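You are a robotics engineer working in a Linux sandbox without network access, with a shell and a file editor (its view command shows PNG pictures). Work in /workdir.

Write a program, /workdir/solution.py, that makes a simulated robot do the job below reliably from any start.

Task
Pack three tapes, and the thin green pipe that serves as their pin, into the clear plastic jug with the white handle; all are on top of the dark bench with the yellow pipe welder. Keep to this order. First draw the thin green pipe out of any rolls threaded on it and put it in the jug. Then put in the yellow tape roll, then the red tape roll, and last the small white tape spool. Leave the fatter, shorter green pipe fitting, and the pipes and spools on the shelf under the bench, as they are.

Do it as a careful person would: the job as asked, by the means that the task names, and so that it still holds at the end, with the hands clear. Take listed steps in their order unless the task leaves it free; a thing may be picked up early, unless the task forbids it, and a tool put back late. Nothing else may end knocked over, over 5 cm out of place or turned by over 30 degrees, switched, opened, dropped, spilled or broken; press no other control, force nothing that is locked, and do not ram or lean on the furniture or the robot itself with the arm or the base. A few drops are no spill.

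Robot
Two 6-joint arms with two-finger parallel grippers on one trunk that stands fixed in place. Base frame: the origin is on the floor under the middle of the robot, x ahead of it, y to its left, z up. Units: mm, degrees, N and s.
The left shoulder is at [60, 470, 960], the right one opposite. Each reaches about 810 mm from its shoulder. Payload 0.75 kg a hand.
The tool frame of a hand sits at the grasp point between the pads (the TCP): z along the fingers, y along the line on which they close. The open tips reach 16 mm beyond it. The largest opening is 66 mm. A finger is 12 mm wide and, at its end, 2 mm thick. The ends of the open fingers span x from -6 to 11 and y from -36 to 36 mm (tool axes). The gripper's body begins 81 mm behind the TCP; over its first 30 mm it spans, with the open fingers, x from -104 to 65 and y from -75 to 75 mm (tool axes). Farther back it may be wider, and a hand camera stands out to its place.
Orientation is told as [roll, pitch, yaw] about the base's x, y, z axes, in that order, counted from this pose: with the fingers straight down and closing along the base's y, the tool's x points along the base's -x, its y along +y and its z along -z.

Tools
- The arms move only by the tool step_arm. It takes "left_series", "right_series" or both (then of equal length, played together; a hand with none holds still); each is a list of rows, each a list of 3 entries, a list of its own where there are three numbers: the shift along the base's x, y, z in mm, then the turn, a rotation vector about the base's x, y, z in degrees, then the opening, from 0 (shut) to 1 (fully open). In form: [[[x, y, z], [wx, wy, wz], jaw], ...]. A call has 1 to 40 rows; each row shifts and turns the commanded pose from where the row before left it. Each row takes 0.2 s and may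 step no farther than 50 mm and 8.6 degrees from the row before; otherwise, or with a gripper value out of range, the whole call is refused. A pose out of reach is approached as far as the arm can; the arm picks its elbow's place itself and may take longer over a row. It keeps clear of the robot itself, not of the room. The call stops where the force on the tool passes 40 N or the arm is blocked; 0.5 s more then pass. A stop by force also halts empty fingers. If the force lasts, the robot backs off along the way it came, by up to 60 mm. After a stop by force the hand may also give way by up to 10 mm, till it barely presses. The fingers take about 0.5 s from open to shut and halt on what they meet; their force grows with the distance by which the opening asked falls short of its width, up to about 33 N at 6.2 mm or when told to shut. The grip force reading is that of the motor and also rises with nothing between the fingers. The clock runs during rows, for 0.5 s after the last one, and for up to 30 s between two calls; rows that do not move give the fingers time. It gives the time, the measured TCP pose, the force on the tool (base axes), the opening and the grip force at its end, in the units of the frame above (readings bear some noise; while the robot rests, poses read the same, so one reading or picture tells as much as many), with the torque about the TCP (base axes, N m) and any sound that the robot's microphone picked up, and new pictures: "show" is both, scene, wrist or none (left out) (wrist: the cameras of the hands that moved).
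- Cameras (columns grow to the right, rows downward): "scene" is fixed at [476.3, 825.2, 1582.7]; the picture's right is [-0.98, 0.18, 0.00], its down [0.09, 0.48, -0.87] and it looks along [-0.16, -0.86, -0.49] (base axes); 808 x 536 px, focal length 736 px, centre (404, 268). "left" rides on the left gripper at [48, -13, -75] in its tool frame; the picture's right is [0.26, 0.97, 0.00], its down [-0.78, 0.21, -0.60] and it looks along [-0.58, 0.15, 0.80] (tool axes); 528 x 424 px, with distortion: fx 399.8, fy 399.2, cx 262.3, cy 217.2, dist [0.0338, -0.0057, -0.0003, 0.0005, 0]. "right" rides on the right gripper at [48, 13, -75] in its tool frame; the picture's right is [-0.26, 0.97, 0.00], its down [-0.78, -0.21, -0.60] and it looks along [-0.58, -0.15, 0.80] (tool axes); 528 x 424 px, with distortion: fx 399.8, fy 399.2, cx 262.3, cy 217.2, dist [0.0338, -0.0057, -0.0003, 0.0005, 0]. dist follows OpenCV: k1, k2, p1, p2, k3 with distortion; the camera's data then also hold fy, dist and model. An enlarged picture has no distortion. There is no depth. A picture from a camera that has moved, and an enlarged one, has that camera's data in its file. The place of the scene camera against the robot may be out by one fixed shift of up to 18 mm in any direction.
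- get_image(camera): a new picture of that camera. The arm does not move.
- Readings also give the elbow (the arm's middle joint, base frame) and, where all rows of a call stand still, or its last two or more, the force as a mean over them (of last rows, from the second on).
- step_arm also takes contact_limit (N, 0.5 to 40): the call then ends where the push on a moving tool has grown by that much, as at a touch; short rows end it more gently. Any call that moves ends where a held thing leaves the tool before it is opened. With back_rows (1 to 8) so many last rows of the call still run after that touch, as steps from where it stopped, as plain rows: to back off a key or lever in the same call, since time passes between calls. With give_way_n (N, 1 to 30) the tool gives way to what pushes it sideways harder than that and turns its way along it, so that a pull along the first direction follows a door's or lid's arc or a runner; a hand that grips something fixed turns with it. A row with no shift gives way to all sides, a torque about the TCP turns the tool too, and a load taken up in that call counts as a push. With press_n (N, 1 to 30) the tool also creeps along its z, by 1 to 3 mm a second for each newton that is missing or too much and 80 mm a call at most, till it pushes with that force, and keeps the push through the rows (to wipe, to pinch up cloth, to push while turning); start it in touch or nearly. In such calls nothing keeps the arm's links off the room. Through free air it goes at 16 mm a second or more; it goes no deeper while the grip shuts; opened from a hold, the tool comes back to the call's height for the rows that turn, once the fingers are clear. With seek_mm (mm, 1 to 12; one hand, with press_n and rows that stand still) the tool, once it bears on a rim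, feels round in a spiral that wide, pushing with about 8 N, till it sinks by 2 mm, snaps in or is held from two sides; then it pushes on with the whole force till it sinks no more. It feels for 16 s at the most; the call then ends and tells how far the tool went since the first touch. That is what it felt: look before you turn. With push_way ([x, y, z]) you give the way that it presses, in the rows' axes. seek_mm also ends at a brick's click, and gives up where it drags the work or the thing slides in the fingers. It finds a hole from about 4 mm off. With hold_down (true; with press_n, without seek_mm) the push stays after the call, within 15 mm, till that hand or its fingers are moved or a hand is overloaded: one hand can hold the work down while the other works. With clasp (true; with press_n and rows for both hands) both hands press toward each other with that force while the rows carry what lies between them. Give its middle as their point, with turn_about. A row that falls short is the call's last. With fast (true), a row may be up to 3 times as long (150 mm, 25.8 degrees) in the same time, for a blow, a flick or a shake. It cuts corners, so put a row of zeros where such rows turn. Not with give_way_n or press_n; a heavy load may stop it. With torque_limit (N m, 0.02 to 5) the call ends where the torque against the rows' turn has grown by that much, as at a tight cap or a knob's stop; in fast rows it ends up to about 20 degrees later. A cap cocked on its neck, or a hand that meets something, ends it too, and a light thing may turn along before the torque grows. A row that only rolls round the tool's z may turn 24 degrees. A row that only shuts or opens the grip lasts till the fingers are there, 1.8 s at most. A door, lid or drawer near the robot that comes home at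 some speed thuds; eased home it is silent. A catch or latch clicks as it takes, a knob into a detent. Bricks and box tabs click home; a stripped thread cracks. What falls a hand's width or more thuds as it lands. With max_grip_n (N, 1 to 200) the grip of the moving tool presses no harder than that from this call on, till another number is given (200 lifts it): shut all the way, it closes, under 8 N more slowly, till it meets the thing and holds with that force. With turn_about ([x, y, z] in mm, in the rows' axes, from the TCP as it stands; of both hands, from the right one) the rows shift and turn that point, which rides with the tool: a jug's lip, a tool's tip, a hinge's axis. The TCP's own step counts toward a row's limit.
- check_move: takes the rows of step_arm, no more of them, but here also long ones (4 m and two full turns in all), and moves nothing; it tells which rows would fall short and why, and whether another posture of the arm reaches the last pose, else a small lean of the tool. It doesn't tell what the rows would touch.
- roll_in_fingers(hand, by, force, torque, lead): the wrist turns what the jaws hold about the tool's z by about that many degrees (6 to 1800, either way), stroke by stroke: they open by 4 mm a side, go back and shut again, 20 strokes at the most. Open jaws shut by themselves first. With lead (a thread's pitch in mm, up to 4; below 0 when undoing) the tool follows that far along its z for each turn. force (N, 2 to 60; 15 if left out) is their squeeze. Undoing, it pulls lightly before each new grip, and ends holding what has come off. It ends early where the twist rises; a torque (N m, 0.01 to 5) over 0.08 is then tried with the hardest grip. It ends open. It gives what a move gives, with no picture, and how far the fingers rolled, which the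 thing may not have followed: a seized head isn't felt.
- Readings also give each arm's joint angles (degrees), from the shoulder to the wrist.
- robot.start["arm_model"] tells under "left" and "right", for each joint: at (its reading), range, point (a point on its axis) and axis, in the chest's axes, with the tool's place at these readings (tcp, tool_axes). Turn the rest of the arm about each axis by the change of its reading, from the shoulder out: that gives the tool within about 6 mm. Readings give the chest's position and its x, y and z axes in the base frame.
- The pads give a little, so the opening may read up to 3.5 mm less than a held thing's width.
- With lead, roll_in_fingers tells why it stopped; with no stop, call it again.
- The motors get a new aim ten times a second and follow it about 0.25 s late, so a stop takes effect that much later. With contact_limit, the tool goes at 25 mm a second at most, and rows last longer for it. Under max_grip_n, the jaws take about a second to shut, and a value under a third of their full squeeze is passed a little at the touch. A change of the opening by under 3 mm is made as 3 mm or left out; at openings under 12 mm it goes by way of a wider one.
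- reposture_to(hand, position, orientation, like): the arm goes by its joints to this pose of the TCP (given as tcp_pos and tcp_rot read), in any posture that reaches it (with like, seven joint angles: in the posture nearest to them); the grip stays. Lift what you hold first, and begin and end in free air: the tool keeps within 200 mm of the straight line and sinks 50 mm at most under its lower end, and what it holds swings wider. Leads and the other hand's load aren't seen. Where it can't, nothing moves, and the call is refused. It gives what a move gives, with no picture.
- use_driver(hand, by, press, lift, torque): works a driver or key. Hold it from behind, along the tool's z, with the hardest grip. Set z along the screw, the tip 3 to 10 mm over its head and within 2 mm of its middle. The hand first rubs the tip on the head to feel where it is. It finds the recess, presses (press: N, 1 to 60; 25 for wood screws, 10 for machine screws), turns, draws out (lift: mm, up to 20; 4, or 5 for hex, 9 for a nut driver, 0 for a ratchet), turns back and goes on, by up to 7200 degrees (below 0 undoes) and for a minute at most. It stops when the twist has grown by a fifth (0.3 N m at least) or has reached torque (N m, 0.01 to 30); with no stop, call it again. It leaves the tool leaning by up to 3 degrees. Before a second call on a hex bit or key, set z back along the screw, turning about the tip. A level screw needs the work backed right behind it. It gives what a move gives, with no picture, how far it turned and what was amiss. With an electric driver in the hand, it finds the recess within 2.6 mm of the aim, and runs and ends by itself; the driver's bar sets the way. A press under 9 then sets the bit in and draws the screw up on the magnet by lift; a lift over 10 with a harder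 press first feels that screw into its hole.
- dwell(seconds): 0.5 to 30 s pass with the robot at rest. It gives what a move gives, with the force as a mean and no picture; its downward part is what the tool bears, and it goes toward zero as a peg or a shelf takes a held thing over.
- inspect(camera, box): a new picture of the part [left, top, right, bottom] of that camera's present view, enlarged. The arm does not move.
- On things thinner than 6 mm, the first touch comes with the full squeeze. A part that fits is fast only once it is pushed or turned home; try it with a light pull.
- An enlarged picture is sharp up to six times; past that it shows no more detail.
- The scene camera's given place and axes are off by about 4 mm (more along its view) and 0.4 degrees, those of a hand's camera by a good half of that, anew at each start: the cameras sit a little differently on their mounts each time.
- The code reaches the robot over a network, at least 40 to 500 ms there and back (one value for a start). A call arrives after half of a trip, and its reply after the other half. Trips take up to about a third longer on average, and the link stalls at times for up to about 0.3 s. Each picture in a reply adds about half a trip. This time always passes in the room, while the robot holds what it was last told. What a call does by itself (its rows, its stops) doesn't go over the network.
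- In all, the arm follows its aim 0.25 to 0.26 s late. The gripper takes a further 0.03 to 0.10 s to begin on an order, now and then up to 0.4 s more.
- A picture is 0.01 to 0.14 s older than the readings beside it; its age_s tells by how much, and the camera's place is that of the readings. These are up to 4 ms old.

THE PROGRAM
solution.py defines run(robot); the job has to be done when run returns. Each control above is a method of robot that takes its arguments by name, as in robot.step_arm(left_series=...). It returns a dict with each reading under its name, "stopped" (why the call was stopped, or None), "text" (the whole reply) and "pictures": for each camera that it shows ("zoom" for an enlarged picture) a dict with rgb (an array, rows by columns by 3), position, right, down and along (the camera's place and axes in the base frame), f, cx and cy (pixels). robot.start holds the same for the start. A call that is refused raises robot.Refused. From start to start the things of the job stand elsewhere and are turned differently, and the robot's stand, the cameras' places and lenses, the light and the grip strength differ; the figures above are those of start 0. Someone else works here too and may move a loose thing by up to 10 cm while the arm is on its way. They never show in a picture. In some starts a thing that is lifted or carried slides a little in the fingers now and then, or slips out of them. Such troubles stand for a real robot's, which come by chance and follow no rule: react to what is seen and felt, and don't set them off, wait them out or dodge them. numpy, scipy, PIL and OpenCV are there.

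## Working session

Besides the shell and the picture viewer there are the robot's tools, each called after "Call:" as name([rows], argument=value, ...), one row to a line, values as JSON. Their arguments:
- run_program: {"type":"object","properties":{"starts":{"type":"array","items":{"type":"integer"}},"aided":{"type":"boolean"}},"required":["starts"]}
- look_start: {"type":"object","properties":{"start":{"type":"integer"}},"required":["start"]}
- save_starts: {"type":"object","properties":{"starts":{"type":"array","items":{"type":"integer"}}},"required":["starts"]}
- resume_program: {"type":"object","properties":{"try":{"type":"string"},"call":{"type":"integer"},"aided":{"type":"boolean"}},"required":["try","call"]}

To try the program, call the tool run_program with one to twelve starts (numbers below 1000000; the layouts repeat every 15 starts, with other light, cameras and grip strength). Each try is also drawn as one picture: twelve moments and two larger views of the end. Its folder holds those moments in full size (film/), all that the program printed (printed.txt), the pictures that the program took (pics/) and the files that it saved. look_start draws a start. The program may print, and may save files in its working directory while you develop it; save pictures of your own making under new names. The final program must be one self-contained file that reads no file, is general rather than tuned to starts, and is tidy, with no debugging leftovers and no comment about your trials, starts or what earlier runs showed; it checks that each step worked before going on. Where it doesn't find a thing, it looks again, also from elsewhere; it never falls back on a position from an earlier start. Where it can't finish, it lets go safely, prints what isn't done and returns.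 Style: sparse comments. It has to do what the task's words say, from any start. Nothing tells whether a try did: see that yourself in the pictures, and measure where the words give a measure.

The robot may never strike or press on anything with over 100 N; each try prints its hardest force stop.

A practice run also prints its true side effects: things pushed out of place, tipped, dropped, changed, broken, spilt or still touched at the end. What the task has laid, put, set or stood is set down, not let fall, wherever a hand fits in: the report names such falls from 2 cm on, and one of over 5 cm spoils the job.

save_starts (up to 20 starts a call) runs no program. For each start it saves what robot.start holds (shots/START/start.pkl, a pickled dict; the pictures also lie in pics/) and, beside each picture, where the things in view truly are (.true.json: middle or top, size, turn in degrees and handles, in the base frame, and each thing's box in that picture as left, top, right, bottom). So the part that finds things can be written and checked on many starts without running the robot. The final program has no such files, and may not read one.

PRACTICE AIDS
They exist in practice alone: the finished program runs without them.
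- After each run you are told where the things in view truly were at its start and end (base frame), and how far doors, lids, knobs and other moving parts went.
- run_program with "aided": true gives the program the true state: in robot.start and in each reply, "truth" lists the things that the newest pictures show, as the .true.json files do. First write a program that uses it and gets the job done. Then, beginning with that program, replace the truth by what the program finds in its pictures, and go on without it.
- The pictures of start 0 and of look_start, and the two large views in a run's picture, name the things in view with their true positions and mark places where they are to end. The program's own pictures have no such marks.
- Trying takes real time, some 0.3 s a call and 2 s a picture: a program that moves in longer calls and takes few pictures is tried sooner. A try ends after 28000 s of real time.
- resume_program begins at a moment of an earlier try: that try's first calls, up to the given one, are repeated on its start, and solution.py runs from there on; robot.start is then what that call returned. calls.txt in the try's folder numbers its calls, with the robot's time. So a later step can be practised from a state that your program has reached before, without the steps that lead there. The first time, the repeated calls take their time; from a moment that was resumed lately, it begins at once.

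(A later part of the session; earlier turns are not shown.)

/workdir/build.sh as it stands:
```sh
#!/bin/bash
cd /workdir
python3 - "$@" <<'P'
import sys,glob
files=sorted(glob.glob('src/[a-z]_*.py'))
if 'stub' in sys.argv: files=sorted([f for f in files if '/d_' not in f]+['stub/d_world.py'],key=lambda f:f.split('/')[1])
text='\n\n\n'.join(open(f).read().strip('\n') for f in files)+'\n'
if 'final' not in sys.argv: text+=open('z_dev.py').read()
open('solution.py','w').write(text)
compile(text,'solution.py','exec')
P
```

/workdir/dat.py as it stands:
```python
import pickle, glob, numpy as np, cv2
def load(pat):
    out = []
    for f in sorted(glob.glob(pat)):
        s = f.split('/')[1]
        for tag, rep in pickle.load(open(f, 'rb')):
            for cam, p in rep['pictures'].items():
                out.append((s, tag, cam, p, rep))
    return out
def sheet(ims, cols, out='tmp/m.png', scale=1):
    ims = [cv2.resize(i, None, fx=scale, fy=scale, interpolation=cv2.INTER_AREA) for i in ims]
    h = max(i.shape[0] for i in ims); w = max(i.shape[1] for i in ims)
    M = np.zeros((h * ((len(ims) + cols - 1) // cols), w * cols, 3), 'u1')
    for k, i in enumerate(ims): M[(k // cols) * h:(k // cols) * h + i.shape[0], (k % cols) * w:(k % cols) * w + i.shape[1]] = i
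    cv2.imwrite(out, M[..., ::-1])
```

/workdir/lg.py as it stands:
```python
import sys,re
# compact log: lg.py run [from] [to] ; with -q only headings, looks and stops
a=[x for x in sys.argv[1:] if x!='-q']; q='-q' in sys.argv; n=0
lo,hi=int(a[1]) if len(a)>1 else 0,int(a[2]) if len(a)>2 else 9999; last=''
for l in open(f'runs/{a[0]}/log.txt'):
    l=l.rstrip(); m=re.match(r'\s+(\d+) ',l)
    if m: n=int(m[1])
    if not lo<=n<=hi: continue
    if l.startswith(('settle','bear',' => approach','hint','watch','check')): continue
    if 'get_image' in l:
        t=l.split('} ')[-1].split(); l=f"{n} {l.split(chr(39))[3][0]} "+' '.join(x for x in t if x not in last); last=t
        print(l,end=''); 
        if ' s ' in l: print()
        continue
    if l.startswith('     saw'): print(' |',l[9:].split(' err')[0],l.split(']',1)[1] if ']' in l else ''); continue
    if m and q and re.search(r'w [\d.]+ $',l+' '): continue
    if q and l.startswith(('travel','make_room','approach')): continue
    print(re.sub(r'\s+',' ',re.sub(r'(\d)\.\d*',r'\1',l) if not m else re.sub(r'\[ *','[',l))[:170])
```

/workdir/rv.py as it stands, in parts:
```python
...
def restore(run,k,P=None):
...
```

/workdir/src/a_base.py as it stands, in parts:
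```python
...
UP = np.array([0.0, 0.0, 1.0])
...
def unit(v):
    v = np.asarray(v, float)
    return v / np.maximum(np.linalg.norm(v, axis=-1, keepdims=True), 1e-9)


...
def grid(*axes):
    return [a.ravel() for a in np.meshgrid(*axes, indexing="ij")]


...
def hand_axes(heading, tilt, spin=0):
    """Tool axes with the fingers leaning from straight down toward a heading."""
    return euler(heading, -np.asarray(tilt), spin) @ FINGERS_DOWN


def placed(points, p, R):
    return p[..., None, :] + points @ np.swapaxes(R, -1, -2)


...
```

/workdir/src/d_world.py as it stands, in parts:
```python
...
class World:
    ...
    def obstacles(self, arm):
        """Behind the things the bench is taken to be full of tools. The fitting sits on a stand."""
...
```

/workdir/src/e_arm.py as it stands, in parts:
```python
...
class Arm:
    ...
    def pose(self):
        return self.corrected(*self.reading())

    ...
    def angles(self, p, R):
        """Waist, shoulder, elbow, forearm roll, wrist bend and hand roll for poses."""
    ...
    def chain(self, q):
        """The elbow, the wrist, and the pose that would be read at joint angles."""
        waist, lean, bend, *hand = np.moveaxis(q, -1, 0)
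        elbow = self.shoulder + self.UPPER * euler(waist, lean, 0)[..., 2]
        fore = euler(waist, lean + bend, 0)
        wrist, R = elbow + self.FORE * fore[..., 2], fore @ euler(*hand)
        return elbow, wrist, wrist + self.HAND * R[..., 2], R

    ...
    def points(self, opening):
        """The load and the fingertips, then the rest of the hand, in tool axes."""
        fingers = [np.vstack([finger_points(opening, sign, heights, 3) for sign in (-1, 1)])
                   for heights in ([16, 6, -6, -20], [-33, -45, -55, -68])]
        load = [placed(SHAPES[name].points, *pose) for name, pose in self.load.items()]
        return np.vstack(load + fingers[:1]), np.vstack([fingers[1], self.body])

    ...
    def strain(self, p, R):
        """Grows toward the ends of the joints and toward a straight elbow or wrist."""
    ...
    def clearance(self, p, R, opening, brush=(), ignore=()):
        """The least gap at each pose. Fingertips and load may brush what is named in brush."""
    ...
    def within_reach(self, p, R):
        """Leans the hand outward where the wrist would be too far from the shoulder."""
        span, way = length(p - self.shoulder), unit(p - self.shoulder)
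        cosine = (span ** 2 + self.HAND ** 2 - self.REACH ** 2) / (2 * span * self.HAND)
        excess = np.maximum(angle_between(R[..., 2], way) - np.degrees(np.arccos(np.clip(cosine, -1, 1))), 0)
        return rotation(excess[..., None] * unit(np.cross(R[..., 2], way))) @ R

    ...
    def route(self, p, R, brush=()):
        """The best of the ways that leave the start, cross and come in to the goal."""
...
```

```bash
cd /workdir && python lg.py 019_start94 9 52 | grep -v "^ *[0-9]* [lr] [0-9]" | cut -c1-220 | head -60; cat > tmp/rt.py <<'EOF'
import sys; sys.path.insert(0,'/workdir')
from rv import *
run='runs/'+sys.argv[1]; k=int(sys.argv[2]); goal=np.array(eval(sys.argv[3]),float); h,t=eval(sys.argv[4])
w,cam,wanted,T=restore(run,k); arm=w.arms[cam]; w.home={n:w.pose[n][0] for n in w.pose}
R=hand_axes(h,t); print('start',arm.pose()[0],arm.angles(*arm.pose()),'goal',arm.angles(goal,R),arm.strain(goal[None],R[None]))
for at,axes in (arm.pose(),(goal,R)):
    tips,rest=arm.points(arm.jaw); pts=placed(np.vstack([tips,rest]),at,axes)
    print({n:round(float(d(pts).min())) for n,d in w.obstacles(arm)})
    up, back = grid([0, 40, 90, 150, 210], [0, 60, 130])
    stops = at + up[:, None] * UP + back[:, None] * unit((axes[:, 0] - axes[:, 2]) * [1, 1, 0])
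    leaning = arm.within_reach(stops, np.tile(axes, (len(stops), 1, 1)))
    print(arm.strain(stops,leaning), arm.clearance(stops,leaning,arm.jaw,('bench',)))
try:
    way,gap=arm.route(goal,R,('bench',)); print(arm.chain(way)[2].round(),gap)
except Setback as e: print(e)
EOF
```

```text
9 r P438,-190,915/0 J437,-55,935/0 T440,-190,904/0 T440,-190,885/0 W438,-190,868/0 | y432,-189,902/0 p432,-187,911/0 r433,-189,883/0 w431,-189,865/0 j429,-74,932/0 lost f b857 
team
 => team (left inf)
better_places inf
 => better_places ([[418 150 911]].. [10 10 10 10 10 10 11 11])
move_stack [[418 150 911]].. [10 10 10 10 10 10 11 11]
make_room right (([ 430 -191 962] R(60,45)) ([415 108 962] R(30,45))) [429 -74 932]
travel left [ 179 46 1129] R(-25,23) jaw=66
pick right pipe <lambda>
approach right (pipe) <lambda> ()
travel right [ 415 -217 1005 ] R(60,45) jaw=38
14 l  | j430,-74,932/0 y433,-189,902/0 p433,-188,911/0 lost f b857 
15 r  | j431,-74,932/0 p433,-187,912/0 lost f b857 
19 r  | y434,-188,902/0 p433,-186,912/0 lost f b857 
set_down right [[418 150 911]].. [10 10 10 10 10 10 11 11]
25 r P441,-192,932/1 T443,-192,921/1 T442,-192,902/1 W440,-192,885/1 | p436,-188,929/1* y437,-189,919/0 lost f b857  p[35.1  0.7 39.1]/45 y[42.6 -1.3 45.5]/45 r[57.5  0.1 58. ]/45 w[70.7  1.4 70.3]/45
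travel right [415 109 986] R(28,45) (bench)
SETBACK in travel the right hand has no free way
SETBACK in set_down the right hand has no free way
SETBACK in move_stack the right hand has no free way
recover True
withdraw right
set_down right [[ 419 -228 867]].. [ 0 0 0 0 0 0 2 2 3 3 3 3 3 3 3 3 4 4 8 8 11 11 21 21 28 29 41 42 47 48 49 51 53 55 65 65]
28 r P422,-224,977/1 T424,-224,966/1 T423,-224,947/1 W421,-224,930/1 | j431,-74,932/0 p418,-220,973/2* y419,-221,963/0 lost f b857  p[34.8  1.2 39.2]/43 y[42.5 -0.9 45.4]/45 r[57.5  0.1 58. ]/45 w[70.7  1.4 70.3]/45
travel right [ 418 -230 986] R(51,43) (bench)
FAULT stack row 0 of 3
SETBACK in travel the right hand lost what it held
SETBACK in set_down the right hand lost what it held
find jug
travel right [ 297 -217 1132] R(46,14) jaw=66
33 r P418,-223,915/1 T420,-223,904/0 T419,-223,885/0 W418,-223,868/0 | j432,-75,932/0 y415,-223,902/0 p416,-222,912/0 r415,-223,885/0* w413,-223,866/0* lost f b857 
find yellow
travel right [ 331 -401 1103] R(64,13) jaw=66
36 r  | j433,-74,932/0 y415,-223,903/0 p415,-222,912/0 r415,-223,884/0 w413,-223,866/0 lost f b858 
find pipe
37 r  | j433,-74,932/0 y415,-223,903/0 p414,-222,912/0 r415,-223,884/0 w413,-223,866/0 f491,-345,919/0* lost  b858 
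team
 => team (left inf)
better_places inf
 => better_places ([[434 151 912]].. [11 11 11 11 11 16])
move_stack [[434 151 912]].. [11 11 11 11 11 16]
make_room right (([ 414 -226 963] R(75,45)) ([432 128 963] R(52,45))) [433 -74 932]
pick right pipe <lambda>
approach right (pipe) <lambda> ()
travel right [ 398 -252 1006 ] R(60,45) jaw=38
39 l  | j434,-74,932/0 lost  b857 
42 l  | j434,-74,931/0 lost  b857 
43 r  | j434,-74,932/0 p415,-221,912/0 lost  b857 
45 r  | y415,-223,902/0 p415,-221,912/0 lost  b857 
set_down right [[434 151 912]].. [11 11 11 11 11 16]
50 r P418,-222,933/0 T420,-221,923/1 T420,-221,904/1 W418,-221,886/1 | j434,-74,932/0 p415,-219,930/0* y416,-220,920/0 lost  b857  p[33.6  1.1 39. ]/45 y[41.1  0.2 45.7]/45 r[56.5  0.3 57.5]/45 w[69.7  1.9 69.8]/45
travel right [433 127 985] R(59,45) (bench)
```

```bash
cd /workdir && python tmp/rt.py 019_start94 25 "[415,109,986]" "(28,45)"; python lg.py 019_start103 20 24 | grep -E "travel|set_down|^2[0-9] " | cut -c1-200; python lg.py 019_start94 50 62 | cut -c1-160
```

```text
start [ 435.6 -191.7  981.7] [ 25.   14.  102.5  50.8  32.8 -67.3] goal [ 64.6  57.8  30.2 -29.6  57.   48.9] [2.9]
{'bench': 16, 'tools': 71, 'arm': 267, 'jug': 27}
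[0.7 0.9 1.  0.5 0.7 0.8 0.4 0.5 0.6 0.3 0.3 0.5 0.2 0.3 0.4] [27.  60.  60.  26.9 60.  60.  26.8 60.  60.  34.5 60.  60.  60.  60.  60. ]
{'bench': 20, 'tools': 91, 'arm': 38, 'jug': 39}
[2.9 0.5 0.7 4.1 0.5 0.6 4.5 0.9 0.5 4.9 4.5 0.6 5.4 5.  4.6] [ 37.5  16.3  -8.   42.2  20.5  -9.7  18.2  -7.6  -8.   -3.9 -23.5  -8.   -1.   -8.   -8. ]
the right hand has no free way
set_down right [[458 160 909]].. [11 12 12 12 13 13 13 16]
22 r P487,-140,934/2 J479,-31,935/0 T487,-140,924/1 T489,-140,905/1 W488,-140,887/1 | j458,-31,931/0 p489,-138,929/2* lost f b856  p[42.   0.3 25.9]/65 y[52.5 -2.3 29.3]/65 r[69.5 -2.5 37.2]/65 w[85.8
travel right [454 155 981] R(38,65) (bench)
SETBACK in travel the right hand has no free way
SETBACK in set_down the right hand has no free way
set_down right [[ 487 -198 865]].. [0 0 0 0 0 0 0 0 0 3 3 3 3 3 3 3 3 3 3 3 3 3 3 3 3 4 4 4 4 4 4 4 4 4 5 5]
50 r P418,-222,933/0 J437,-55,935/0 T420,-221,923/1 T420,-221,904/1 W418,-221,886/1 | j434,-74,932/0 p415,-219,930/0* y416,-220,920/0 lost  b857  p[33.6  1.1 39
travel right [433 127 985] R(59,45) (bench)
 51 r 90.1 17 [28.3 75.8 172.5] -> [450.2 -153. 1170.1] [1.6 -46.8 56.4] F [-13. -8. -11.] w 18.5
 52 r 93.1 11 [-43. 224.7 28.9] -> [408.4 75.2 1195.5] [3. -58.4 54.5] F [-14. -23. -14.] w 18.5
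 53 r 96.0 10 [30.4 39.3 -194.6] -> [436.6 113.4 1006.4] [4. -47.5 54.2] F [2. 7. 6.] w 18.5
 54 r 97.0 1 [4.5 11.5 -6. ] -> [441.3 122.2 992.3] [3.9 -47.2 54.6] F [-18. -26. -7.] w 18.5
 55 r 98.1 1 [2. -3.2 -5.8] -> [442.9 119.7 987.6] [4.4 -44.9 55.5] F [-18. -27. -7.] w 18.5
56 r P439,130,937/1 T440,131,926/0 T440,131,907/0 W439,131,890/0 | p435,134,934/2* y435,131,924/0 lost  b857  p[32.3  1.3 41.6]/47 y[41.5  0.5 46.6]/45 r[56.5  
travel right [430 123 972] R(58,47) (bench)
 57 r 100.5 2 [-8.5 -5. 1.2] -> [438.2 116.3 965.6] [2.4 -45.5 56.7] F [20. 28. 2.] w 18.5
 58 r 101.5 1 [2. -0.8 7.7] -> [438.2 116.1 970.2] [2.3 -46.8 56.8] F [18. 28. 0.] w 18.5
 59 r 102.5 1 [5.3 -2.6 -31.3] -> [440.7 114.7 965.3] [2.3 -47.2 56.6] F [4. 8. 4.] w 18.5
let_go right 40
 60 r 103.9 2 [0. 0. 0.] -> [441.2 114.2 964.9] [2. -47.2 56.8] F [5. 7. 4.] w 40.6
 61 r 105.8 5 [1.2 1.7 78.7] -> [445.4 116.3 1025. ] [1.8 -48.8 56.9] F [-6. -9. -8.] w 40.6
 62 r 107.1 2 [-9.4 -1.5 -24.6] -> [437.5 114.8 999.5] [1.8 -46.2 57.4] F [18. 26. 4.] w 40.6
```

```bash
cd /workdir && ./build.sh && wc -l src/*.py && cat src/g_job.py
```

```text
  102 src/a_base.py
  138 src/b_shapes.py
  194 src/c_view.py
  337 src/d_world.py
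  252 src/e_arm.py
  163 src/f_plan.py
  400 src/g_job.py
 1586 total
class Job:
    def __init__(self, robot):
        self.world = World(robot)
        self.arms = list(self.world.arms.values())
        self.setbacks, self.chance, self.taken = 0, np.random.default_rng(0), None

    def at(self, name):
        return self.world.pose[name][0]

    def choose(self, arm, costs):
        """The index of the cheapest pose. After setbacks the choice is varied, so that the same one is not made again."""
        if not np.isfinite(costs.min()):
            raise Setback(f"the {arm.side} hand finds no pose that is free and within reach")
        return (costs + 0.4 * min(self.setbacks, 4) * self.chance.random(len(costs))).argmin()

    def best(self, arm, poses, brush=(), ignore=()):
        k = self.choose(arm, poses.rated(arm, brush, ignore))
        return poses.p[k], poses.R[k]

    def way_in(self, arm, poses, ignore):
        """A pose at a thing, and the step back from it to where the hand's camera sees the thing ahead."""
        costs = poses.rated(arm, ("bench",) + ORDER, ignore)
        k, rise, away = grid(np.argsort(costs)[:12], [0, 0.3, 0.8, 2, 9], [52, 40])
        p, R = poses.p[k], poses.R[k]
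        backs = away[:, None] * unit(rise[:, None] * UP - R[:, :, 2])
        costs = costs[k] + abs(np.log(rise + 0.7)) / 2 + (52 - away) / 20 + over(-dot(backs, R[:, :, 0]), 13, 5)
        k = self.choose(arm, costs + arm.rate(p + backs, R, poses.opening, ("bench",) + ORDER, ignore))
        return p[k], R[k], backs[k]

    def watch(self, arm, target, turn=0, claims=()):
        """Brings a hand's camera to bear on a point, clear of the poses that the other hand is to take."""
        other, poses = self.world.other(arm), lookouts(arm, target, turn)
        points = placed(np.vstack(arm.points(66)), poses.p, poses.R)
        for pose in claims:
            poses.cost += crowding(other.whole_distance(points, pose).min(1) - 25)
        if "jug" not in self.world.lost and length(self.at("jug") - target) < 200:
            poses.cost += 4 * hidden(arm, poses, placed(SHAPES["jug"].handle[1:7], *self.world.pose["jug"]), claims)
        p, R = self.best(arm, poses)
        if length(p - arm.pose()[0]) > 25 or arm.jaw < 66:
            arm.travel(p, R, jaw=66)

    def make_room(self, arm, claims, target):
        raised = [(p + 90 * UP, arm.within_reach(p + 90 * UP, R)) for p, R in claims if p[2] < self.world.bench + 130]
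        self.watch(self.world.other(arm), target, 0, claims + raised)

    def haunts(self, name):
        """Where to look for a thing, and how far to swing the view round."""
        known = self.world.pose.get(name)
        if known:
            yield known[0], 0
        for place in (self.world.hint(name), self.world.home.get(name)):
            if place is not None and not (known and length(place - known[0]) < 30):
                yield place, 0
        for turn in (40, -40) if known else ():
            yield known[0], turn
        for (x, turn), y in itertools.product(((0, 0), (-50, 35), (60, -35)), (0, 130, -130, -260, 260, -400)):
            yield self.world.middle() + [x, y, 0], turn

    def glance(self, arm, name, target, turn):
        with contextlib.suppress(Setback):
            self.watch(arm, target, turn)
        wanted = [name] + [other for other in ("fitting", "pipe") if other in self.world.lost]
        return name in self.world.look(arm, **dict.fromkeys(wanted, (target, 230)))

    def spot(self, name, haunts):
        """Whether a thing is found for sure at one of some places."""
        free = [arm for arm in self.arms if not arm.load]
        for target, turn in haunts:
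            arms = sorted(free, key=lambda arm: length(target - arm.shoulder))
            for arm in arms[:2 if name in self.world.pose else 1]:
                if self.glance(arm, name, target, turn):
                    for swing in (turn + 30, turn - 30):
                        if name in self.world.lost:
                            self.glance(arm, name, self.at(name), swing)
                    if name not in self.world.lost:
                        return True
        return False

    def find(self, name):
        if not self.spot(name, self.haunts(name)):
            raise Unfinished(f"the {name} one is nowhere to be seen")

    def approach(self, arm, names, choices, ignore=()):
        """Brings the hand to one of the poses at a thing, in a straight line and by the hand's own camera."""
        world, name = self.world, names[0]
        for _ in range(4):
            poses, planned = choices(), self.at(name)
            p, R, back = self.way_in(arm, poses, ignore)
            arm.travel(p + back, R, jaw=poses.opening)
            back, offset, seen = unit(back), p - planned, set()
            if world.other(arm).aloft():
                world.check(arm)
            seen.update(world.look(arm))
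            if name not in world.lost and length(self.at(name) - planned) < 14:
                planned = self.at(name)
                arm.settle(planned + offset + 24 * back, R, 2.5, 3)
                seen.update(world.look(arm))
                if seen & set(names) and name not in world.lost and length(self.at(name) - planned) < 8:
                    arm.glide(self.at(name) + offset + 11 * back, R, 6)
                    arm.settle(self.at(name) + offset, R, 2, 2)
                    return
                arm.shift(40 * back)
            if name in world.lost or not seen & set(names):
                world.lose(name)
                break
        raise Setback(f"the {name} one is not where it was seen")

    def pick(self, arm, name, choices, ignore=()):
        self.approach(arm, [name], choices, ignore)
        arm.grip(0)
        self.world.touch([name], 4, 3)
        if arm.read("gripper_width") < 8:
            raise Setback(f"the fingers missed the {name} one")
        arm.load, self.taken = {name: held(*arm.pose(), self.world.pose[name])}, self.world.pose[name][1]

    def let_go(self, arm, opening):
        for name, hold in arm.load.items():
            self.world.place(name, carried(*arm.pose(), hold), 6, 5)
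        arm.load = {}
        arm.grip(opening)

    def team(self):
        """The arm that is to pull the pipe, and the cost of the work where the stack stands."""
        costs = [teamwork(arm, self.world.other(arm), np.zeros((1, 3))).min() for arm in self.arms]
        return self.arms[np.argmin(costs)], min(costs)

    def better_places(self, cost):
        """Places where both hands can work on the stack at less than some cost, with their costs."""
        world, here = self.world, self.at("pipe")
        shifts = world.spots(here[2]) - here
        gaps = world.distance_to("jug")(here + np.linspace(0, 1, 12)[:, None, None] * shifts)
        costs = 2 + length(shifts) / 200 + 3 * (gaps.min(0) < min(45, gaps[0, 0] - 1)) + over(gaps[-1], 80, -20)
        costs += np.min([teamwork(arm, world.other(arm), shifts).min((1, 2)) for arm in self.arms], 0)
        best = np.argsort(costs)[:min(8, (costs < cost).sum())]
        return here + shifts[best], costs[best]

    def set_down(self, arm, places, costs):
        """Stands what a hand holds on the best of some places."""
        world, name = self.world, next(iter(arm.load))

        def landing(costs):
            world.look(arm)
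            hold = arm.load[name]
            axes = erect(hold, arm.pose()[1] @ hold[1]) if len(arm.load) > 1 else self.taken
            return self.best(arm, landings(world, name, hold, axes, places, costs), ("bench",))

        p, R = landing(costs)
        arm.travel(p + 22 * UP, R, ("bench",))
        with contextlib.suppress(Setback):
            p, R = landing(costs + length((places - carried(p, R, arm.load[name])[0])[:, :2]) / 3)
        arm.travel(p + 8 * UP, R, ("bench",))
        arm.settle(p - 2 * UP, R, 2.5, 2)
        self.let_go(arm, min(arm.read("gripper_width") + 22, 66))
        arm.shift(45 * UP)
        world.look(arm)

    def move_stack(self, places, costs):
        """Carries the pipe with its rolls to another place on the bench and stands it up there."""
        world, rolls, unseen = self.world, self.world.threaded(), ORDER + ("arm",)

        def ends(p, R):
            hold = held(p, R, world.pose["pipe"])
            return landings(world, "pipe", hold, erect(hold, world.pose["pipe"][1]), places, costs)

        def choices(arm):
            poses, least = grasps(world, "pipe"), np.inf
            here, there = poses.rated(arm, ("bench",) + ORDER, ("arm",)), np.full(len(poses.p), np.inf)
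            for k in np.argsort(here)[:np.isfinite(here).sum()]:
                if here[k] + costs.min() < least + 1:
                    there[k] = ends(poses.p[k], poses.R[k]).rated(arm, ("bench",), unseen).min()
                    least = min(least, here[k] + there[k])
            poses.cost = poses.cost + there
            return poses

        arm = min(self.arms, key=lambda arm: choices(arm).rated(arm, ("bench",) + ORDER, ("arm",)).min())
        grasp = self.best(arm, choices(arm), ("bench",) + ORDER, ("arm",))
        end = self.best(arm, ends(*grasp), ("bench",), unseen)
        self.make_room(arm, [grasp, end], self.at("jug"))
        self.pick(arm, "pipe", lambda: choices(arm))
        arm.load.update({name: held(*arm.pose(), world.pose[name]) for name in rolls})
        arm.shift(18 * UP, 4)
        self.set_down(arm, places, costs)

    def draw_pipe(self, puller, holder):
        """One hand holds the rolls down while the other pulls."""
        world, top, here = self.world, self.world.threaded()[0], np.zeros((1, 3))

        def fork_choices():
            poses = forks(world)
            poses.cost = teamwork(puller, holder, here)[0].min(1)
            return poses

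        def pull_choices():
            poses, (p, R) = grasps(world, "pipe"), holder.pose()
            poses.cost = teamwork(puller, holder, here, Poses(p[None], R[None], holder.jaw, 0))[0, 0]
            return poses

        self.make_room(holder, [self.best(holder, fork_choices(), ("bench",) + ORDER, ("arm",))], 0.3 * self.at("pipe") + 0.7 * self.at("jug"))
        self.approach(holder, [top, "pipe"], fork_choices)
        rest = holder.pose()
        holder.bear(-8 * UP, rest)
        self.pick(puller, "pipe", pull_choices, ("arm",))
        start, rolls = puller.pose(), world.threaded()
        riders = {name: held(*start, world.pose[name]) for name in rolls}
        try:
            self.pull(puller, holder, rest)
        except Setback:
            with contextlib.suppress(Setback):
                holder.relax()
                puller.relax()
                if puller.load:
                    puller.settle(*start, 4, 2)
            self.let_go(puller, 38)
            world.touch(rolls, 6, 5)
            raise
        puller.shift(unit((start[0] - rest[0] - 60 * start[1][:, 2]) * [1, 1, 0]) * 60 + 15 * UP, 15)
        holder.relax()
        holder.shift(25 * UP)
        holder.shift(-30 * rest[1][:, 2])
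        world.touch(rolls, 4, 3)
        if top not in world.look(holder) and not any(self.glance(holder, top, self.at(top), turn) for turn in (0, -35)):
            puller.load.update(riders)
            raise Setback("the rolls came along with the pipe")

    def pull(self, puller, holder, rest):
        """The pull grows in steps until the pipe comes free. The holder presses harder only if the rolls begin to rise.
        Friction in the joints can pass for force and stop a move, so after a stop the forces are built up anew."""
        (start, axes), way = puller.pose(), upward(self.world.pose["pipe"][1])[:, 2]
        level_of_rolls = holder.pose()[0][2]

        def risen():
            if abs(holder.pose()[0][2] - level_of_rolls) > 12:
                raise Setback("the rolls did not stay down")
            return (puller.pose()[0] - start) @ way

        for press in (7, 14, 12, 10):
            with contextlib.suppress(Stop):
                holder.bear(-press * UP, rest)
                for more in (8, 4, 4, 4, 4, 4, 4, 4, 4):
                    if risen() > 21:
                        break
                    if holder.pose()[0][2] > level_of_rolls + 1.5 and holder.read("wrist_force")[2] < 26:
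                        holder.bear(-5 * UP, rest)
                    puller.bear(more * way, (start + risen() * way, axes))
                for lift in (30, 52, 80):
                    if risen() < lift - 8:
                        puller.glide(start + lift * way, axes, 8)
                    if risen() < lift - 22:
                        raise Setback("the pipe did not come free")
                puller.pressing = None
                return
        raise Setback("the pull was stopped again and again")

    def put_in_jug(self, arm, name):
        world, opening = self.world, min(float(arm.read("gripper_width")) + 10, 66)
        watcher = world.other(arm)
        for _ in range(4):
            world.look(arm)
            planned, hold = self.at("jug"), arm.load[name]
            above, inside = path_into_jug(arm, name, hold, opening)
            self.make_room(arm, [above, inside], planned)
            arm.travel(*above)
            seen = world.look(watcher, jug=(planned, 135)) + world.look(arm)
            if "jug" not in seen or "jug" in world.lost:
                self.find("jug")
            slid = length(placed(SHAPES[name].points, *hold) - placed(SHAPES[name].points, *arm.load[name])).max()
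            if length(self.at("jug") - planned) < 12 and slid < 12:
                break
        else:
            raise Setback("the jug does not stay where it was seen")
        (top, axes), (p, R), moved = above, inside, self.at("jug") - planned
        arm.settle(top + moved, axes, 3, 2)
        count = int(length(p - top) / 38) + 1
        for s in np.arange(1, count + 1) / count:
            arm.glide(top + moved + s * (p - top), rotation(s * turn_of(R @ axes.T)) @ axes, 13)
        arm.settle(p + moved, R, 4, 1)
        self.let_go(arm, opening)
        world.lost.add(name)
        arm.send(arm.split(count=2))
        arm.shift(35 * UP, 15)
        arm.shift(max(top[2] - arm.pose()[0][2], 25) * UP, 15)
        arm.grip(0)
        if arm.read("gripper_width") > 7:
            arm.load = {name: hold}
            raise Setback(f"the {name} one has stayed on a finger")
        arm.grip(66)
        world.pose[name] = carried(p + moved, R, hold)

    def confirm(self, arm, name):
        """A thing that was let go in the jug counts as packed unless it is seen outside, and again on a closer look."""
        world, watcher, jug = self.world, self.world.other(arm), self.at("jug")
        for eye, radius in ((watcher, 50), (arm, 50), (arm, 200), (watcher, 200)):
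            if eye is arm:
                with contextlib.suppress(Setback):
                    self.watch(arm, jug)
            if name in world.look(eye, **{name: (jug, radius)}):
                return world.in_jug(name) or not self.spot(name, [(self.at(name), 0)]) or world.in_jug(name)
        return True

    def packer(self, name):
        hold = np.array([0, 23.5, 12]), np.eye(3)
        return min(self.arms, key=lambda arm: grasps(self.world, name).rated_at(np.zeros((1, 3)), arm).min()
                   + 2 * release(arm, "yellow", hold, 24)[0])

    def fetch(self, name):
        """Ends with the thing in a hand, and returns that arm."""
        world = self.world
        if name == "pipe" and world.threaded():
            if abs(world.pose[world.threaded()[0]][1][2, 2]) < 0.95:
                self.move_stack(*self.free_spots(self.at("pipe"), ORDER))
            arm, cost = self.team()
            if cost > 6 + 2 * self.setbacks:
                places, costs = self.better_places(cost)
                if len(places):
                    self.move_stack(places, costs)
                    arm = self.team()[0]
            self.draw_pipe(arm, world.other(arm))
            return arm
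        arm = self.packer(name)
        grasp = self.best(arm, grasps(world, name), ("bench",) + ORDER, ("arm",))
        claims = [grasp]
        with contextlib.suppress(Setback):
            claims += path_into_jug(arm, name, held(*grasp, world.pose[name]), 24)
        self.make_room(arm, claims, self.at("jug"))
        self.pick(arm, name, lambda: grasps(world, name))
        arm.shift(30 * UP)
        return arm

    def free_spots(self, near, carried_along):
        """Places on the bench away from other things, which cost the more the farther they lie from a point."""
        world = self.world
        spots = world.spots(world.bench + 10)
        costs = length((spots - near)[:, :2]) / 100
        for name in set(world.loose()) & set(world.pose) - set(carried_along):
            costs += over(world.distance_to(name)(spots), 70, -10)
        best = np.argsort(costs)[:36]
        return spots[best], costs[best]

    def recover(self, keep):
        """Eases off, puts down what cannot be taken on to the jug, and takes the hands away from the things."""
        for arm in sorted(self.arms, key=lambda arm: -arm.pose()[0][2]):
            with contextlib.suppress(Setback):
                arm.relax()
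                if not arm.aloft():
                    arm.grip(arm.jaw if arm.load else max(arm.jaw, 38))
                    arm.withdraw()
            with contextlib.suppress(Setback):
                loads = list(arm.load.items())
                if len(loads) > 1 or loads and (not keep or release(arm, *loads[0], 24)[1] is None):
                    self.set_down(arm, *self.free_spots(arm.pose()[0], arm.load))

    def finish(self):
        """Lets down what is still held and takes both hands clear."""
        for arm in self.arms:
            with contextlib.suppress(Setback):
                if arm.load:
                    arm.shift((self.world.bench - placed(arm.points(arm.jaw)[0], *arm.pose())[:, 2].min()) * UP, 3)
            with contextlib.suppress(Setback):
                if arm.load:
                    self.let_go(arm, 66)
                    arm.withdraw()
                self.watch(arm, self.at("jug") if "jug" in self.world.pose else self.world.middle())

    def pack(self, name):
        world = self.world
        for self.setbacks in range(10):
            try:
                arm = next((arm for arm in self.arms if arm.load), None)
                needed = [thing for thing in ("jug", "yellow" if name == "pipe" else name, name) if thing in world.loose()]
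                for thing in dict.fromkeys(needed if self.setbacks and not arm else ()):
                    self.find(thing)
                for thing in 2 * needed:
                    if thing in world.lost:
                        self.find(thing)
                if not arm and world.in_jug(name):
                    return
                arm = arm or self.fetch(name)
                if len(arm.load) > 1:
                    raise Setback("the rolls are still on the pipe")
                self.put_in_jug(arm, name)
                if self.confirm(arm, name):
                    return
            except Setback:
                self.recover(True)
        raise Unfinished(f"the {name} one could not be got into the jug")

    def run(self):
        try:
            self.find("yellow")
            for name in ORDER:
                self.pack(name)
                self.world.packed.append(name)
        except Unfinished as reason:
            self.recover(False)
            print(f"Not packed: {', '.join(ORDER[len(self.world.packed):])} ({reason}).")
        self.finish()


def run(robot):
    Job(robot).run()
```

```bash
cd /workdir && cat src/a_base.py src/e_arm.py
```

```text
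import contextlib
import itertools

import cv2
import numpy as np
from scipy.spatial.transform import Rotation

ORDER = ("pipe", "yellow", "red", "white")
UP = np.array([0.0, 0.0, 1.0])
FINGERS_DOWN = np.diag([-1.0, 1.0, -1.0])


class Setback(Exception):
    """A step did not work; the job looks again and retries."""


class Stop(Setback):
    """The robot has ended a move early."""


class Unfinished(Exception):
    """The job cannot go on."""


def unit(v):
    v = np.asarray(v, float)
    return v / np.maximum(np.linalg.norm(v, axis=-1, keepdims=True), 1e-9)


def dot(a, b):
    return (a * b).sum(-1)


def rotation(vector):
    return Rotation.from_rotvec(vector, degrees=True).as_matrix()


def turn_of(R):
    return Rotation.from_matrix(R).as_rotvec(degrees=True)


def level(degrees):
    a = np.radians(degrees)
    return np.stack([np.cos(a), np.sin(a), np.zeros_like(a)], -1)


def heading_of(v):
    return np.degrees(np.arctan2(v[..., 1], v[..., 0]))


def frame_along(z):
    z = unit(z)
    x = unit(np.cross(np.where(abs(z[..., 1:2]) < 0.9, [0, 1, 0], [1, 0, 0]), z))
    return np.stack([x, np.cross(z, x), z], -1)


def ramp(x, zero, one):
    return np.clip((x - zero) / (one - zero), 0, 1)


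def grid(*axes):
    return [a.ravel() for a in np.meshgrid(*axes, indexing="ij")]


def length(v):
    return np.linalg.norm(v, axis=-1)


def angle_between(a, b):
    return np.degrees(np.arccos(np.clip(dot(unit(a), unit(b)), -1, 1)))


def within_span(p):
    """Whether one of the hands could get to a place on the bench."""
    return (np.hypot(p[..., 0] - 60, abs(p[..., 1]) - 470) < 730) & (p[..., 0] > 220) & (p[..., 0] < 640) & (abs(p[..., 1]) < 520)


def over(x, start, scale):
    """A cost that sets in where x passes start, in the direction of scale."""
    return np.maximum((x - start) / scale, 0) ** 2


def euler(*angles):
    return Rotation.from_euler("ZYZ", np.stack(np.broadcast_arrays(*angles), -1), degrees=True).as_matrix()


def hand_axes(heading, tilt, spin=0):
    """Tool axes with the fingers leaning from straight down toward a heading."""
    return euler(heading, -np.asarray(tilt), spin) @ FINGERS_DOWN


def placed(points, p, R):
    return p[..., None, :] + points @ np.swapaxes(R, -1, -2)


def held(p, R, pose):
    """A pose in the axes of a hand at p and R."""
    return R.T @ (pose[0] - p), R.T @ pose[1]


def carried(p, R, hold):
    return p + R @ hold[0], R @ hold[1]
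def crowding(gap):
    return np.where(gap > 4, over(gap, 28, -10) + over(gap, 14, -3), np.inf)


class Arm:
    """Geometry and motion of one arm. Poses are true ones, as far as the pictures have told them."""

    UPPER, FORE, HAND, REACH = 305.9, 300.0, 199.7, 588.0
    # The lead in degrees that a command needs before each joint moves, and its stiffness in N mm a degree.
    STICTION, STIFFNESS = np.array([0.15, 1.0, 0.6, 0, 0, 0]), 5000.0

    def __init__(self, world, side):
        sign = 1 if side == "left" else -1
        self.world, self.side, self.shoulder = world, side, np.array([60.0, 470 * sign, 960])
        self.boxes = np.sort(HAND * [1, -sign, 1], axis=1)
        self.eye, self.gaze = np.array([48, -13 * sign, -75]), unit([-0.58, 0.15 * sign, 0.8])
        self.body = np.vstack([box_points(box, step) for box, step in zip(self.boxes, (15, 15, 24, 28, 36))])
        self.jaw, self.load, self.slack, self.error = self.read("gripper_width"), {}, np.zeros(6), np.zeros(6)
        self.pressing = None

    def read(self, key):
        return np.array(self.world.reply[f"{self.side}_{key}"], float)

    def reading(self):
        return self.read("tcp_pos"), Rotation.from_euler("xyz", self.read("tcp_rot"), degrees=True).as_matrix() @ FINGERS_DOWN

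    def corrected(self, p, R):
        return p + self.error[:3], rotation(self.error[3:]) @ R

    def pose(self):
        return self.corrected(*self.reading())

    def aloft(self):
        return self.pose()[0][2] > self.world.bench + 170

    def angles(self, p, R):
        """Waist, shoulder, elbow, forearm roll, wrist bend and hand roll for poses."""
        R = rotation(-self.error[3:]) @ R
        wrist = p - self.error[:3] - self.HAND * R[..., 2] - self.shoulder
        elbow = np.arccos(np.clip((dot(wrist, wrist) - self.UPPER ** 2 - self.FORE ** 2) / (2 * self.UPPER * self.FORE), -1, 1))
        lean = angle_between(wrist, UP) - np.degrees(np.arctan2(np.sin(elbow), self.UPPER / self.FORE + np.cos(elbow)))
        waist, elbow = heading_of(wrist), np.degrees(elbow)
        M = np.swapaxes(euler(waist, lean + elbow, 0), -1, -2) @ R
        return np.stack([waist, lean, elbow, heading_of(M[..., 2]), angle_between(M[..., 2], UP), heading_of(M[..., 2, :] * [-1, 1, 1])], -1)

    def chain(self, q):
        """The elbow, the wrist, and the pose that would be read at joint angles."""
        waist, lean, bend, *hand = np.moveaxis(q, -1, 0)
        elbow = self.shoulder + self.UPPER * euler(waist, lean, 0)[..., 2]
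        fore = euler(waist, lean + bend, 0)
        wrist, R = elbow + self.FORE * fore[..., 2], fore @ euler(*hand)
        return elbow, wrist, wrist + self.HAND * R[..., 2], R

    def jacobian(self):
        """The shift and turn of the tool for a degree of each joint."""
        p, R = self.chain(self.angles(*self.pose()) + np.eye(7, 6, -1) / 10)[2:]
        return 10 * np.hstack([p[1:] - p[0], turn_of(R[1:] @ R[0].T)]).T

    def points(self, opening):
        """The load and the fingertips, then the rest of the hand, in tool axes."""
        fingers = [np.vstack([finger_points(opening, sign, heights, 3) for sign in (-1, 1)])
                   for heights in ([16, 6, -6, -20], [-33, -45, -55, -68])]
        load = [placed(SHAPES[name].points, *pose) for name, pose in self.load.items()]
        return np.vstack(load + fingers[:1]), np.vstack([fingers[1], self.body])

    def distance(self, points, p, R, opening):
        """From points to this hand at a pose."""
        q = (points - p) @ R
        gaps = [length(q - np.clip(q, *box)) for box in self.boxes]
        q[..., 1] = abs(q[..., 1]) - opening / 2
        return np.min(gaps + [length(q - np.clip(q, *box)) for box in FINGER_BOXES], 0)

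    def whole_distance(self, points, pose=None):
        pose = pose or self.pose()
        elbow, wrist = self.chain(self.angles(*pose))[:2]
        along = np.clip((points - wrist) @ (elbow - wrist) / self.FORE ** 2, 0, 1)
        return np.minimum(self.distance(points, *pose, self.jaw), length(points - wrist - along[..., None] * (elbow - wrist)) - 40)

    def strain(self, p, R):
        """Grows toward the ends of the joints and toward a straight elbow or wrist."""
        q = self.angles(p, R)
        lean, elbow, roll, bend, twist = q[:, 1], q[:, 2], abs(q[:, 3]), q[:, 4], abs(q[:, 5])
        cost = over(elbow, 52, -20) + over(elbow, 35, -4) + over(lean, 66, 8) + over(bend, 28, -10) + over(bend, 105, 10)
        cost += (roll ** 2 + twist ** 2) / 100 ** 2
        able = (elbow > 25) & (elbow < 140) & (lean < 75) & (bend > 13) & (bend < 121) & (roll < 155) & (twist < 155)
        return np.where(able, cost, np.inf)

    def clearance(self, p, R, opening, brush=(), ignore=()):
        """The least gap at each pose. Fingertips and load may brush what is named in brush."""
        tips, rest = self.points(opening)
        elbow, wrist = self.chain(self.angles(p, R))[:2]
        forearm = wrist[:, None] + np.linspace(0, 1, 9)[:, None] * (elbow - wrist)[:, None]
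        points = np.concatenate([placed(np.vstack([tips, rest]), p, R), forearm], 1)
        thickness = np.r_[np.zeros(len(tips) + len(rest)), np.full(9, 32)]
        gap = np.full(len(p), 60.0)
        for name, distance in self.world.obstacles(self):
            if name not in ignore:
                first = len(tips) if name in brush else 0
                gap = np.minimum(gap, (distance(points[:, first:]) - thickness[first:]).min(1))
        return gap

    def rate(self, p, R, opening, brush=(), ignore=()):
        """The cost of each pose; infinite where it is out of reach or too close to something."""
        cost = self.strain(p, R)
        able = np.flatnonzero(np.isfinite(cost))
        for k in range(0, len(able), 200):
            part = able[k:k + 200]
            cost[part] += crowding(self.clearance(p[part], R[part], opening, brush, ignore))
        return cost

    def within_reach(self, p, R):
        """Leans the hand outward where the wrist would be too far from the shoulder."""
        span, way = length(p - self.shoulder), unit(p - self.shoulder)
        cosine = (span ** 2 + self.HAND ** 2 - self.REACH ** 2) / (2 * span * self.HAND)
        excess = np.maximum(angle_between(R[..., 2], way) - np.degrees(np.arccos(np.clip(cosine, -1, 1))), 0)
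        return rotation(excess[..., None] * unit(np.cross(R[..., 2], way))) @ R

    def line(self, start, end, stride):
        """Joint angles along a straight line of the TCP."""
        (p0, R0), (p1, R1) = start, end
        turn = turn_of(R1 @ R0.T)
        s = np.linspace(0, 1, int(max(length(p1 - p0) / stride, length(turn) / 5)) + 2)[1:, None]
        p = p0 + s * (p1 - p0)
        return self.angles(p, self.within_reach(p, rotation(s * turn) @ R0))

    def sweep(self, a, b, brush):
        """An even move of the joints, with its gaps and a cost that grows with length, closeness and carrying off the bench."""
        steps = np.hypot(length(np.diff(self.chain(np.linspace(a, b, 9))[2], axis=0)).sum() / 22, abs(b - a).max() / 9)
        q = np.linspace(a, b, int(steps) + 2)[1:]
        p, R = self.corrected(*self.chain(q)[2:])
        gap = self.clearance(p, R, self.jaw, brush)
        overhang = over(p[:, 0], self.world.front() - 20, -25) if self.load else 0
        return q, gap, steps * (1 + (over(gap, 50, -7) + overhang).mean())

    def route(self, p, R, brush=()):
        """The best of the ways that leave the start, cross and come in to the goal."""
        ends, sides = (self.pose(), (p, R)), []
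        least_gap = min(10, *(self.clearance(at[None], axes[None], self.jaw, brush)[0] for at, axes in ends)) - 3
        for order, (at, axes) in zip((1, -1), ends):
            up, back = grid([0, 40, 90, 150, 210], [0, 60, 130])
            stops = at + up[:, None] * UP + back[:, None] * unit((axes[:, 0] - axes[:, 2]) * [1, 1, 0])
            leaning = self.within_reach(stops, np.tile(axes, (len(stops), 1, 1)))
            able = (self.strain(stops, leaning) < 9) & (stops[:, 2] < self.world.bench + 360)
            able[0] = True
            q = self.angles(stops[able], leaning[able])
            sides.append([(stop, self.sweep(*[q[0], stop][::order], brush)) for stop in q])
        best, least = None, np.inf
        for (a, first), (b, last) in sorted(itertools.product(*sides), key=lambda pair: pair[0][1][2] + pair[1][1][2]):
            if first[2] + last[2] + abs(b - a).max() / 9 < least:
                legs = [first, self.sweep(a, b, brush), last]
                cost = sum(leg[2] for leg in legs)
                if cost < least and min(leg[1].min() for leg in legs) > least_gap:
                    best, least = [leg for leg in legs if leg[2] > 0.1], cost
        if best is None:
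            raise Setback(f"the {self.side} hand has no free way")
        return [np.concatenate([leg[k] for leg in best]) for k in (0, 1)] if best else ([], [])

    def rows(self, q):
        """Rows from the present joint angles through others, with a lead where a joint turns round."""
        q = np.vstack([self.angles(*self.pose()), q])
        slack, anchor = [self.slack], q[0]
        for now in q[1:]:
            moved = abs(now - anchor) > 0.15
            slack.append(np.where(moved, np.sign(now - anchor) * self.STICTION, slack[-1]))
            anchor = np.where(moved, now, anchor)
        self.slack = slack[-1]
        p, R = self.chain(q + slack)[2:]
        return [row for step in zip(np.diff(p, axis=0), turn_of(R[1:] @ R[:-1].transpose(0, 2, 1))) for row in self.split(*step)]

    def split(self, shift=(0, 0, 0), turn=(0, 0, 0), count=1):
        count = max(count, int(max(length(shift) / 45, length(turn) / 8)) + 1)
        return [[[float(v) / count for v in shift], [float(v) / count for v in turn], float(np.clip(self.jaw / 66, 0, 1))]] * count

    def bear(self, force, anchor):
        """Adds a force on what the hand touches, and takes back its sideways force and its drift from an anchor."""
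        (now, axes), (levers, hinges) = self.pose(), np.split(self.jacobian().T, 2, 1)
        torque = np.degrees(levers @ force)
        slack = np.where(abs(torque) > 100 * length(force), np.sign(torque) * self.STICTION, self.slack)
        torque += np.degrees(levers @ (0.25 * self.read("wrist_force") * [1, 1, 0])) * bool(self.pressing)
        lead = torque / self.STIFFNESS + slack - self.slack
        step = np.array([lead @ levers + 0.6 * (anchor[0] - now) * [1, 1, 0], lead @ hinges + 0.4 * turn_of(anchor[1] @ axes.T)])
        steps, before, start = self.pressing or (0, self.slack, self.reading()[0])
        self.pressing, self.slack = (steps + step, before, start), slack
        self.send(self.split(*step, 2))

    def relax(self):
        """Takes back the force that bear has built up, as far as the hand has not followed it."""
        if self.pressing:
            (shift, turn), self.slack, start = self.pressing
            self.pressing = None
            self.send(self.split(self.reading()[0] - start - shift, -turn, 3))

    def send(self, rows):
        for k in range(0, len(rows), 40):
            stopped = self.world.call("step_arm", **{self.side + "_series": rows[k:k + 40]})["stopped"]
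            for arm in self.world.arms.values() if stopped else ():
                arm.slack, arm.pressing = np.zeros(6), None
            if self.load and (self.read("gripper_width") < 6 or "left the tool" in str(stopped)):
                self.world.drop(self)
                raise Setback(f"the {self.side} hand lost what it held")
            if stopped:
                raise Stop(stopped)

    def glide(self, p, R, stride=10):
        self.send(self.rows(self.line(self.pose(), (p, R), stride)))

    def settle(self, p, R, tolerance=2.5, tries=4):
        """The joints are soft and stick, so what is left over is commanded again."""
        for _ in range(tries):
            now, axes = self.pose()
            if length(p - now) < tolerance and length(turn_of(R @ axes.T)) < 3:
                break
            self.glide(p, R)

    def travel(self, p, R, brush=(), jaw=None):
        """Goes in long calls through free air, and in short ones that correct each other close to things.
        Below the jug's rim it looks between them whether all still stands where it did."""
        self.jaw = jaw or self.jaw
        way, gap = self.route(p, R, brush)
        done, last = 0, self.angles(*self.pose())
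        height = self.chain(np.vstack([last, *way]))[2][:, 2] - self.world.bench
        wary = (height[1:] < SHAPES["jug"].height + 25) & (np.diff(height) < 5) & (not self.load)
        while done < len(way):
            count = 1
            while (done + count < len(way) and count < (max(gap[done:done + count + 1].min(), 0) / 17) ** 2.5
                   and not (wary[done + count] and (count > 4 or not wary[done]))):
                count += 1
            if wary[done] and len(way) - done > 2:
                self.world.check(self)
            part = way[done:done + count]
            self.send(self.rows(part + np.linspace(1, 0, count + 1)[1:, None] * (self.angles(*self.pose()) - last)))
            done, last = done + count, part[-1]
        self.settle(p, R, 6, 2)

    def shift(self, way, tolerance=8):
        p, R = self.pose()
        self.settle(p + way, self.within_reach(p + way, R), tolerance, 2)

    def withdraw(self):
        """Leaves whatever the hand is among, by the freest way up or back, and the jug straight up."""
        (p, R), world = self.pose(), self.world
        tips = placed(self.points(self.jaw)[0], p, R)
        if "jug" in world.pose and world.distance_to("jug")(tips).min() < -8:
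            return self.shift((world.bench + SHAPES["jug"].height + 25 - tips[:, 2].min()) * UP, 15)
        ways = unit(np.array([[0.2], [0.7], [2], [20]]) * UP - R[:, 2])
        at = (p + np.arange(15, 76, 15)[:, None, None] * ways).reshape(-1, 3)
        gaps = self.clearance(at, np.tile(R, (len(at), 1, 1)), self.jaw).reshape(-1, len(ways))
        self.shift(60 * ways[np.minimum(gaps, 15).sum(0).argmax()], 15)

    def grip(self, opening):
        self.jaw = opening
        self.send(self.split(count=2))
```

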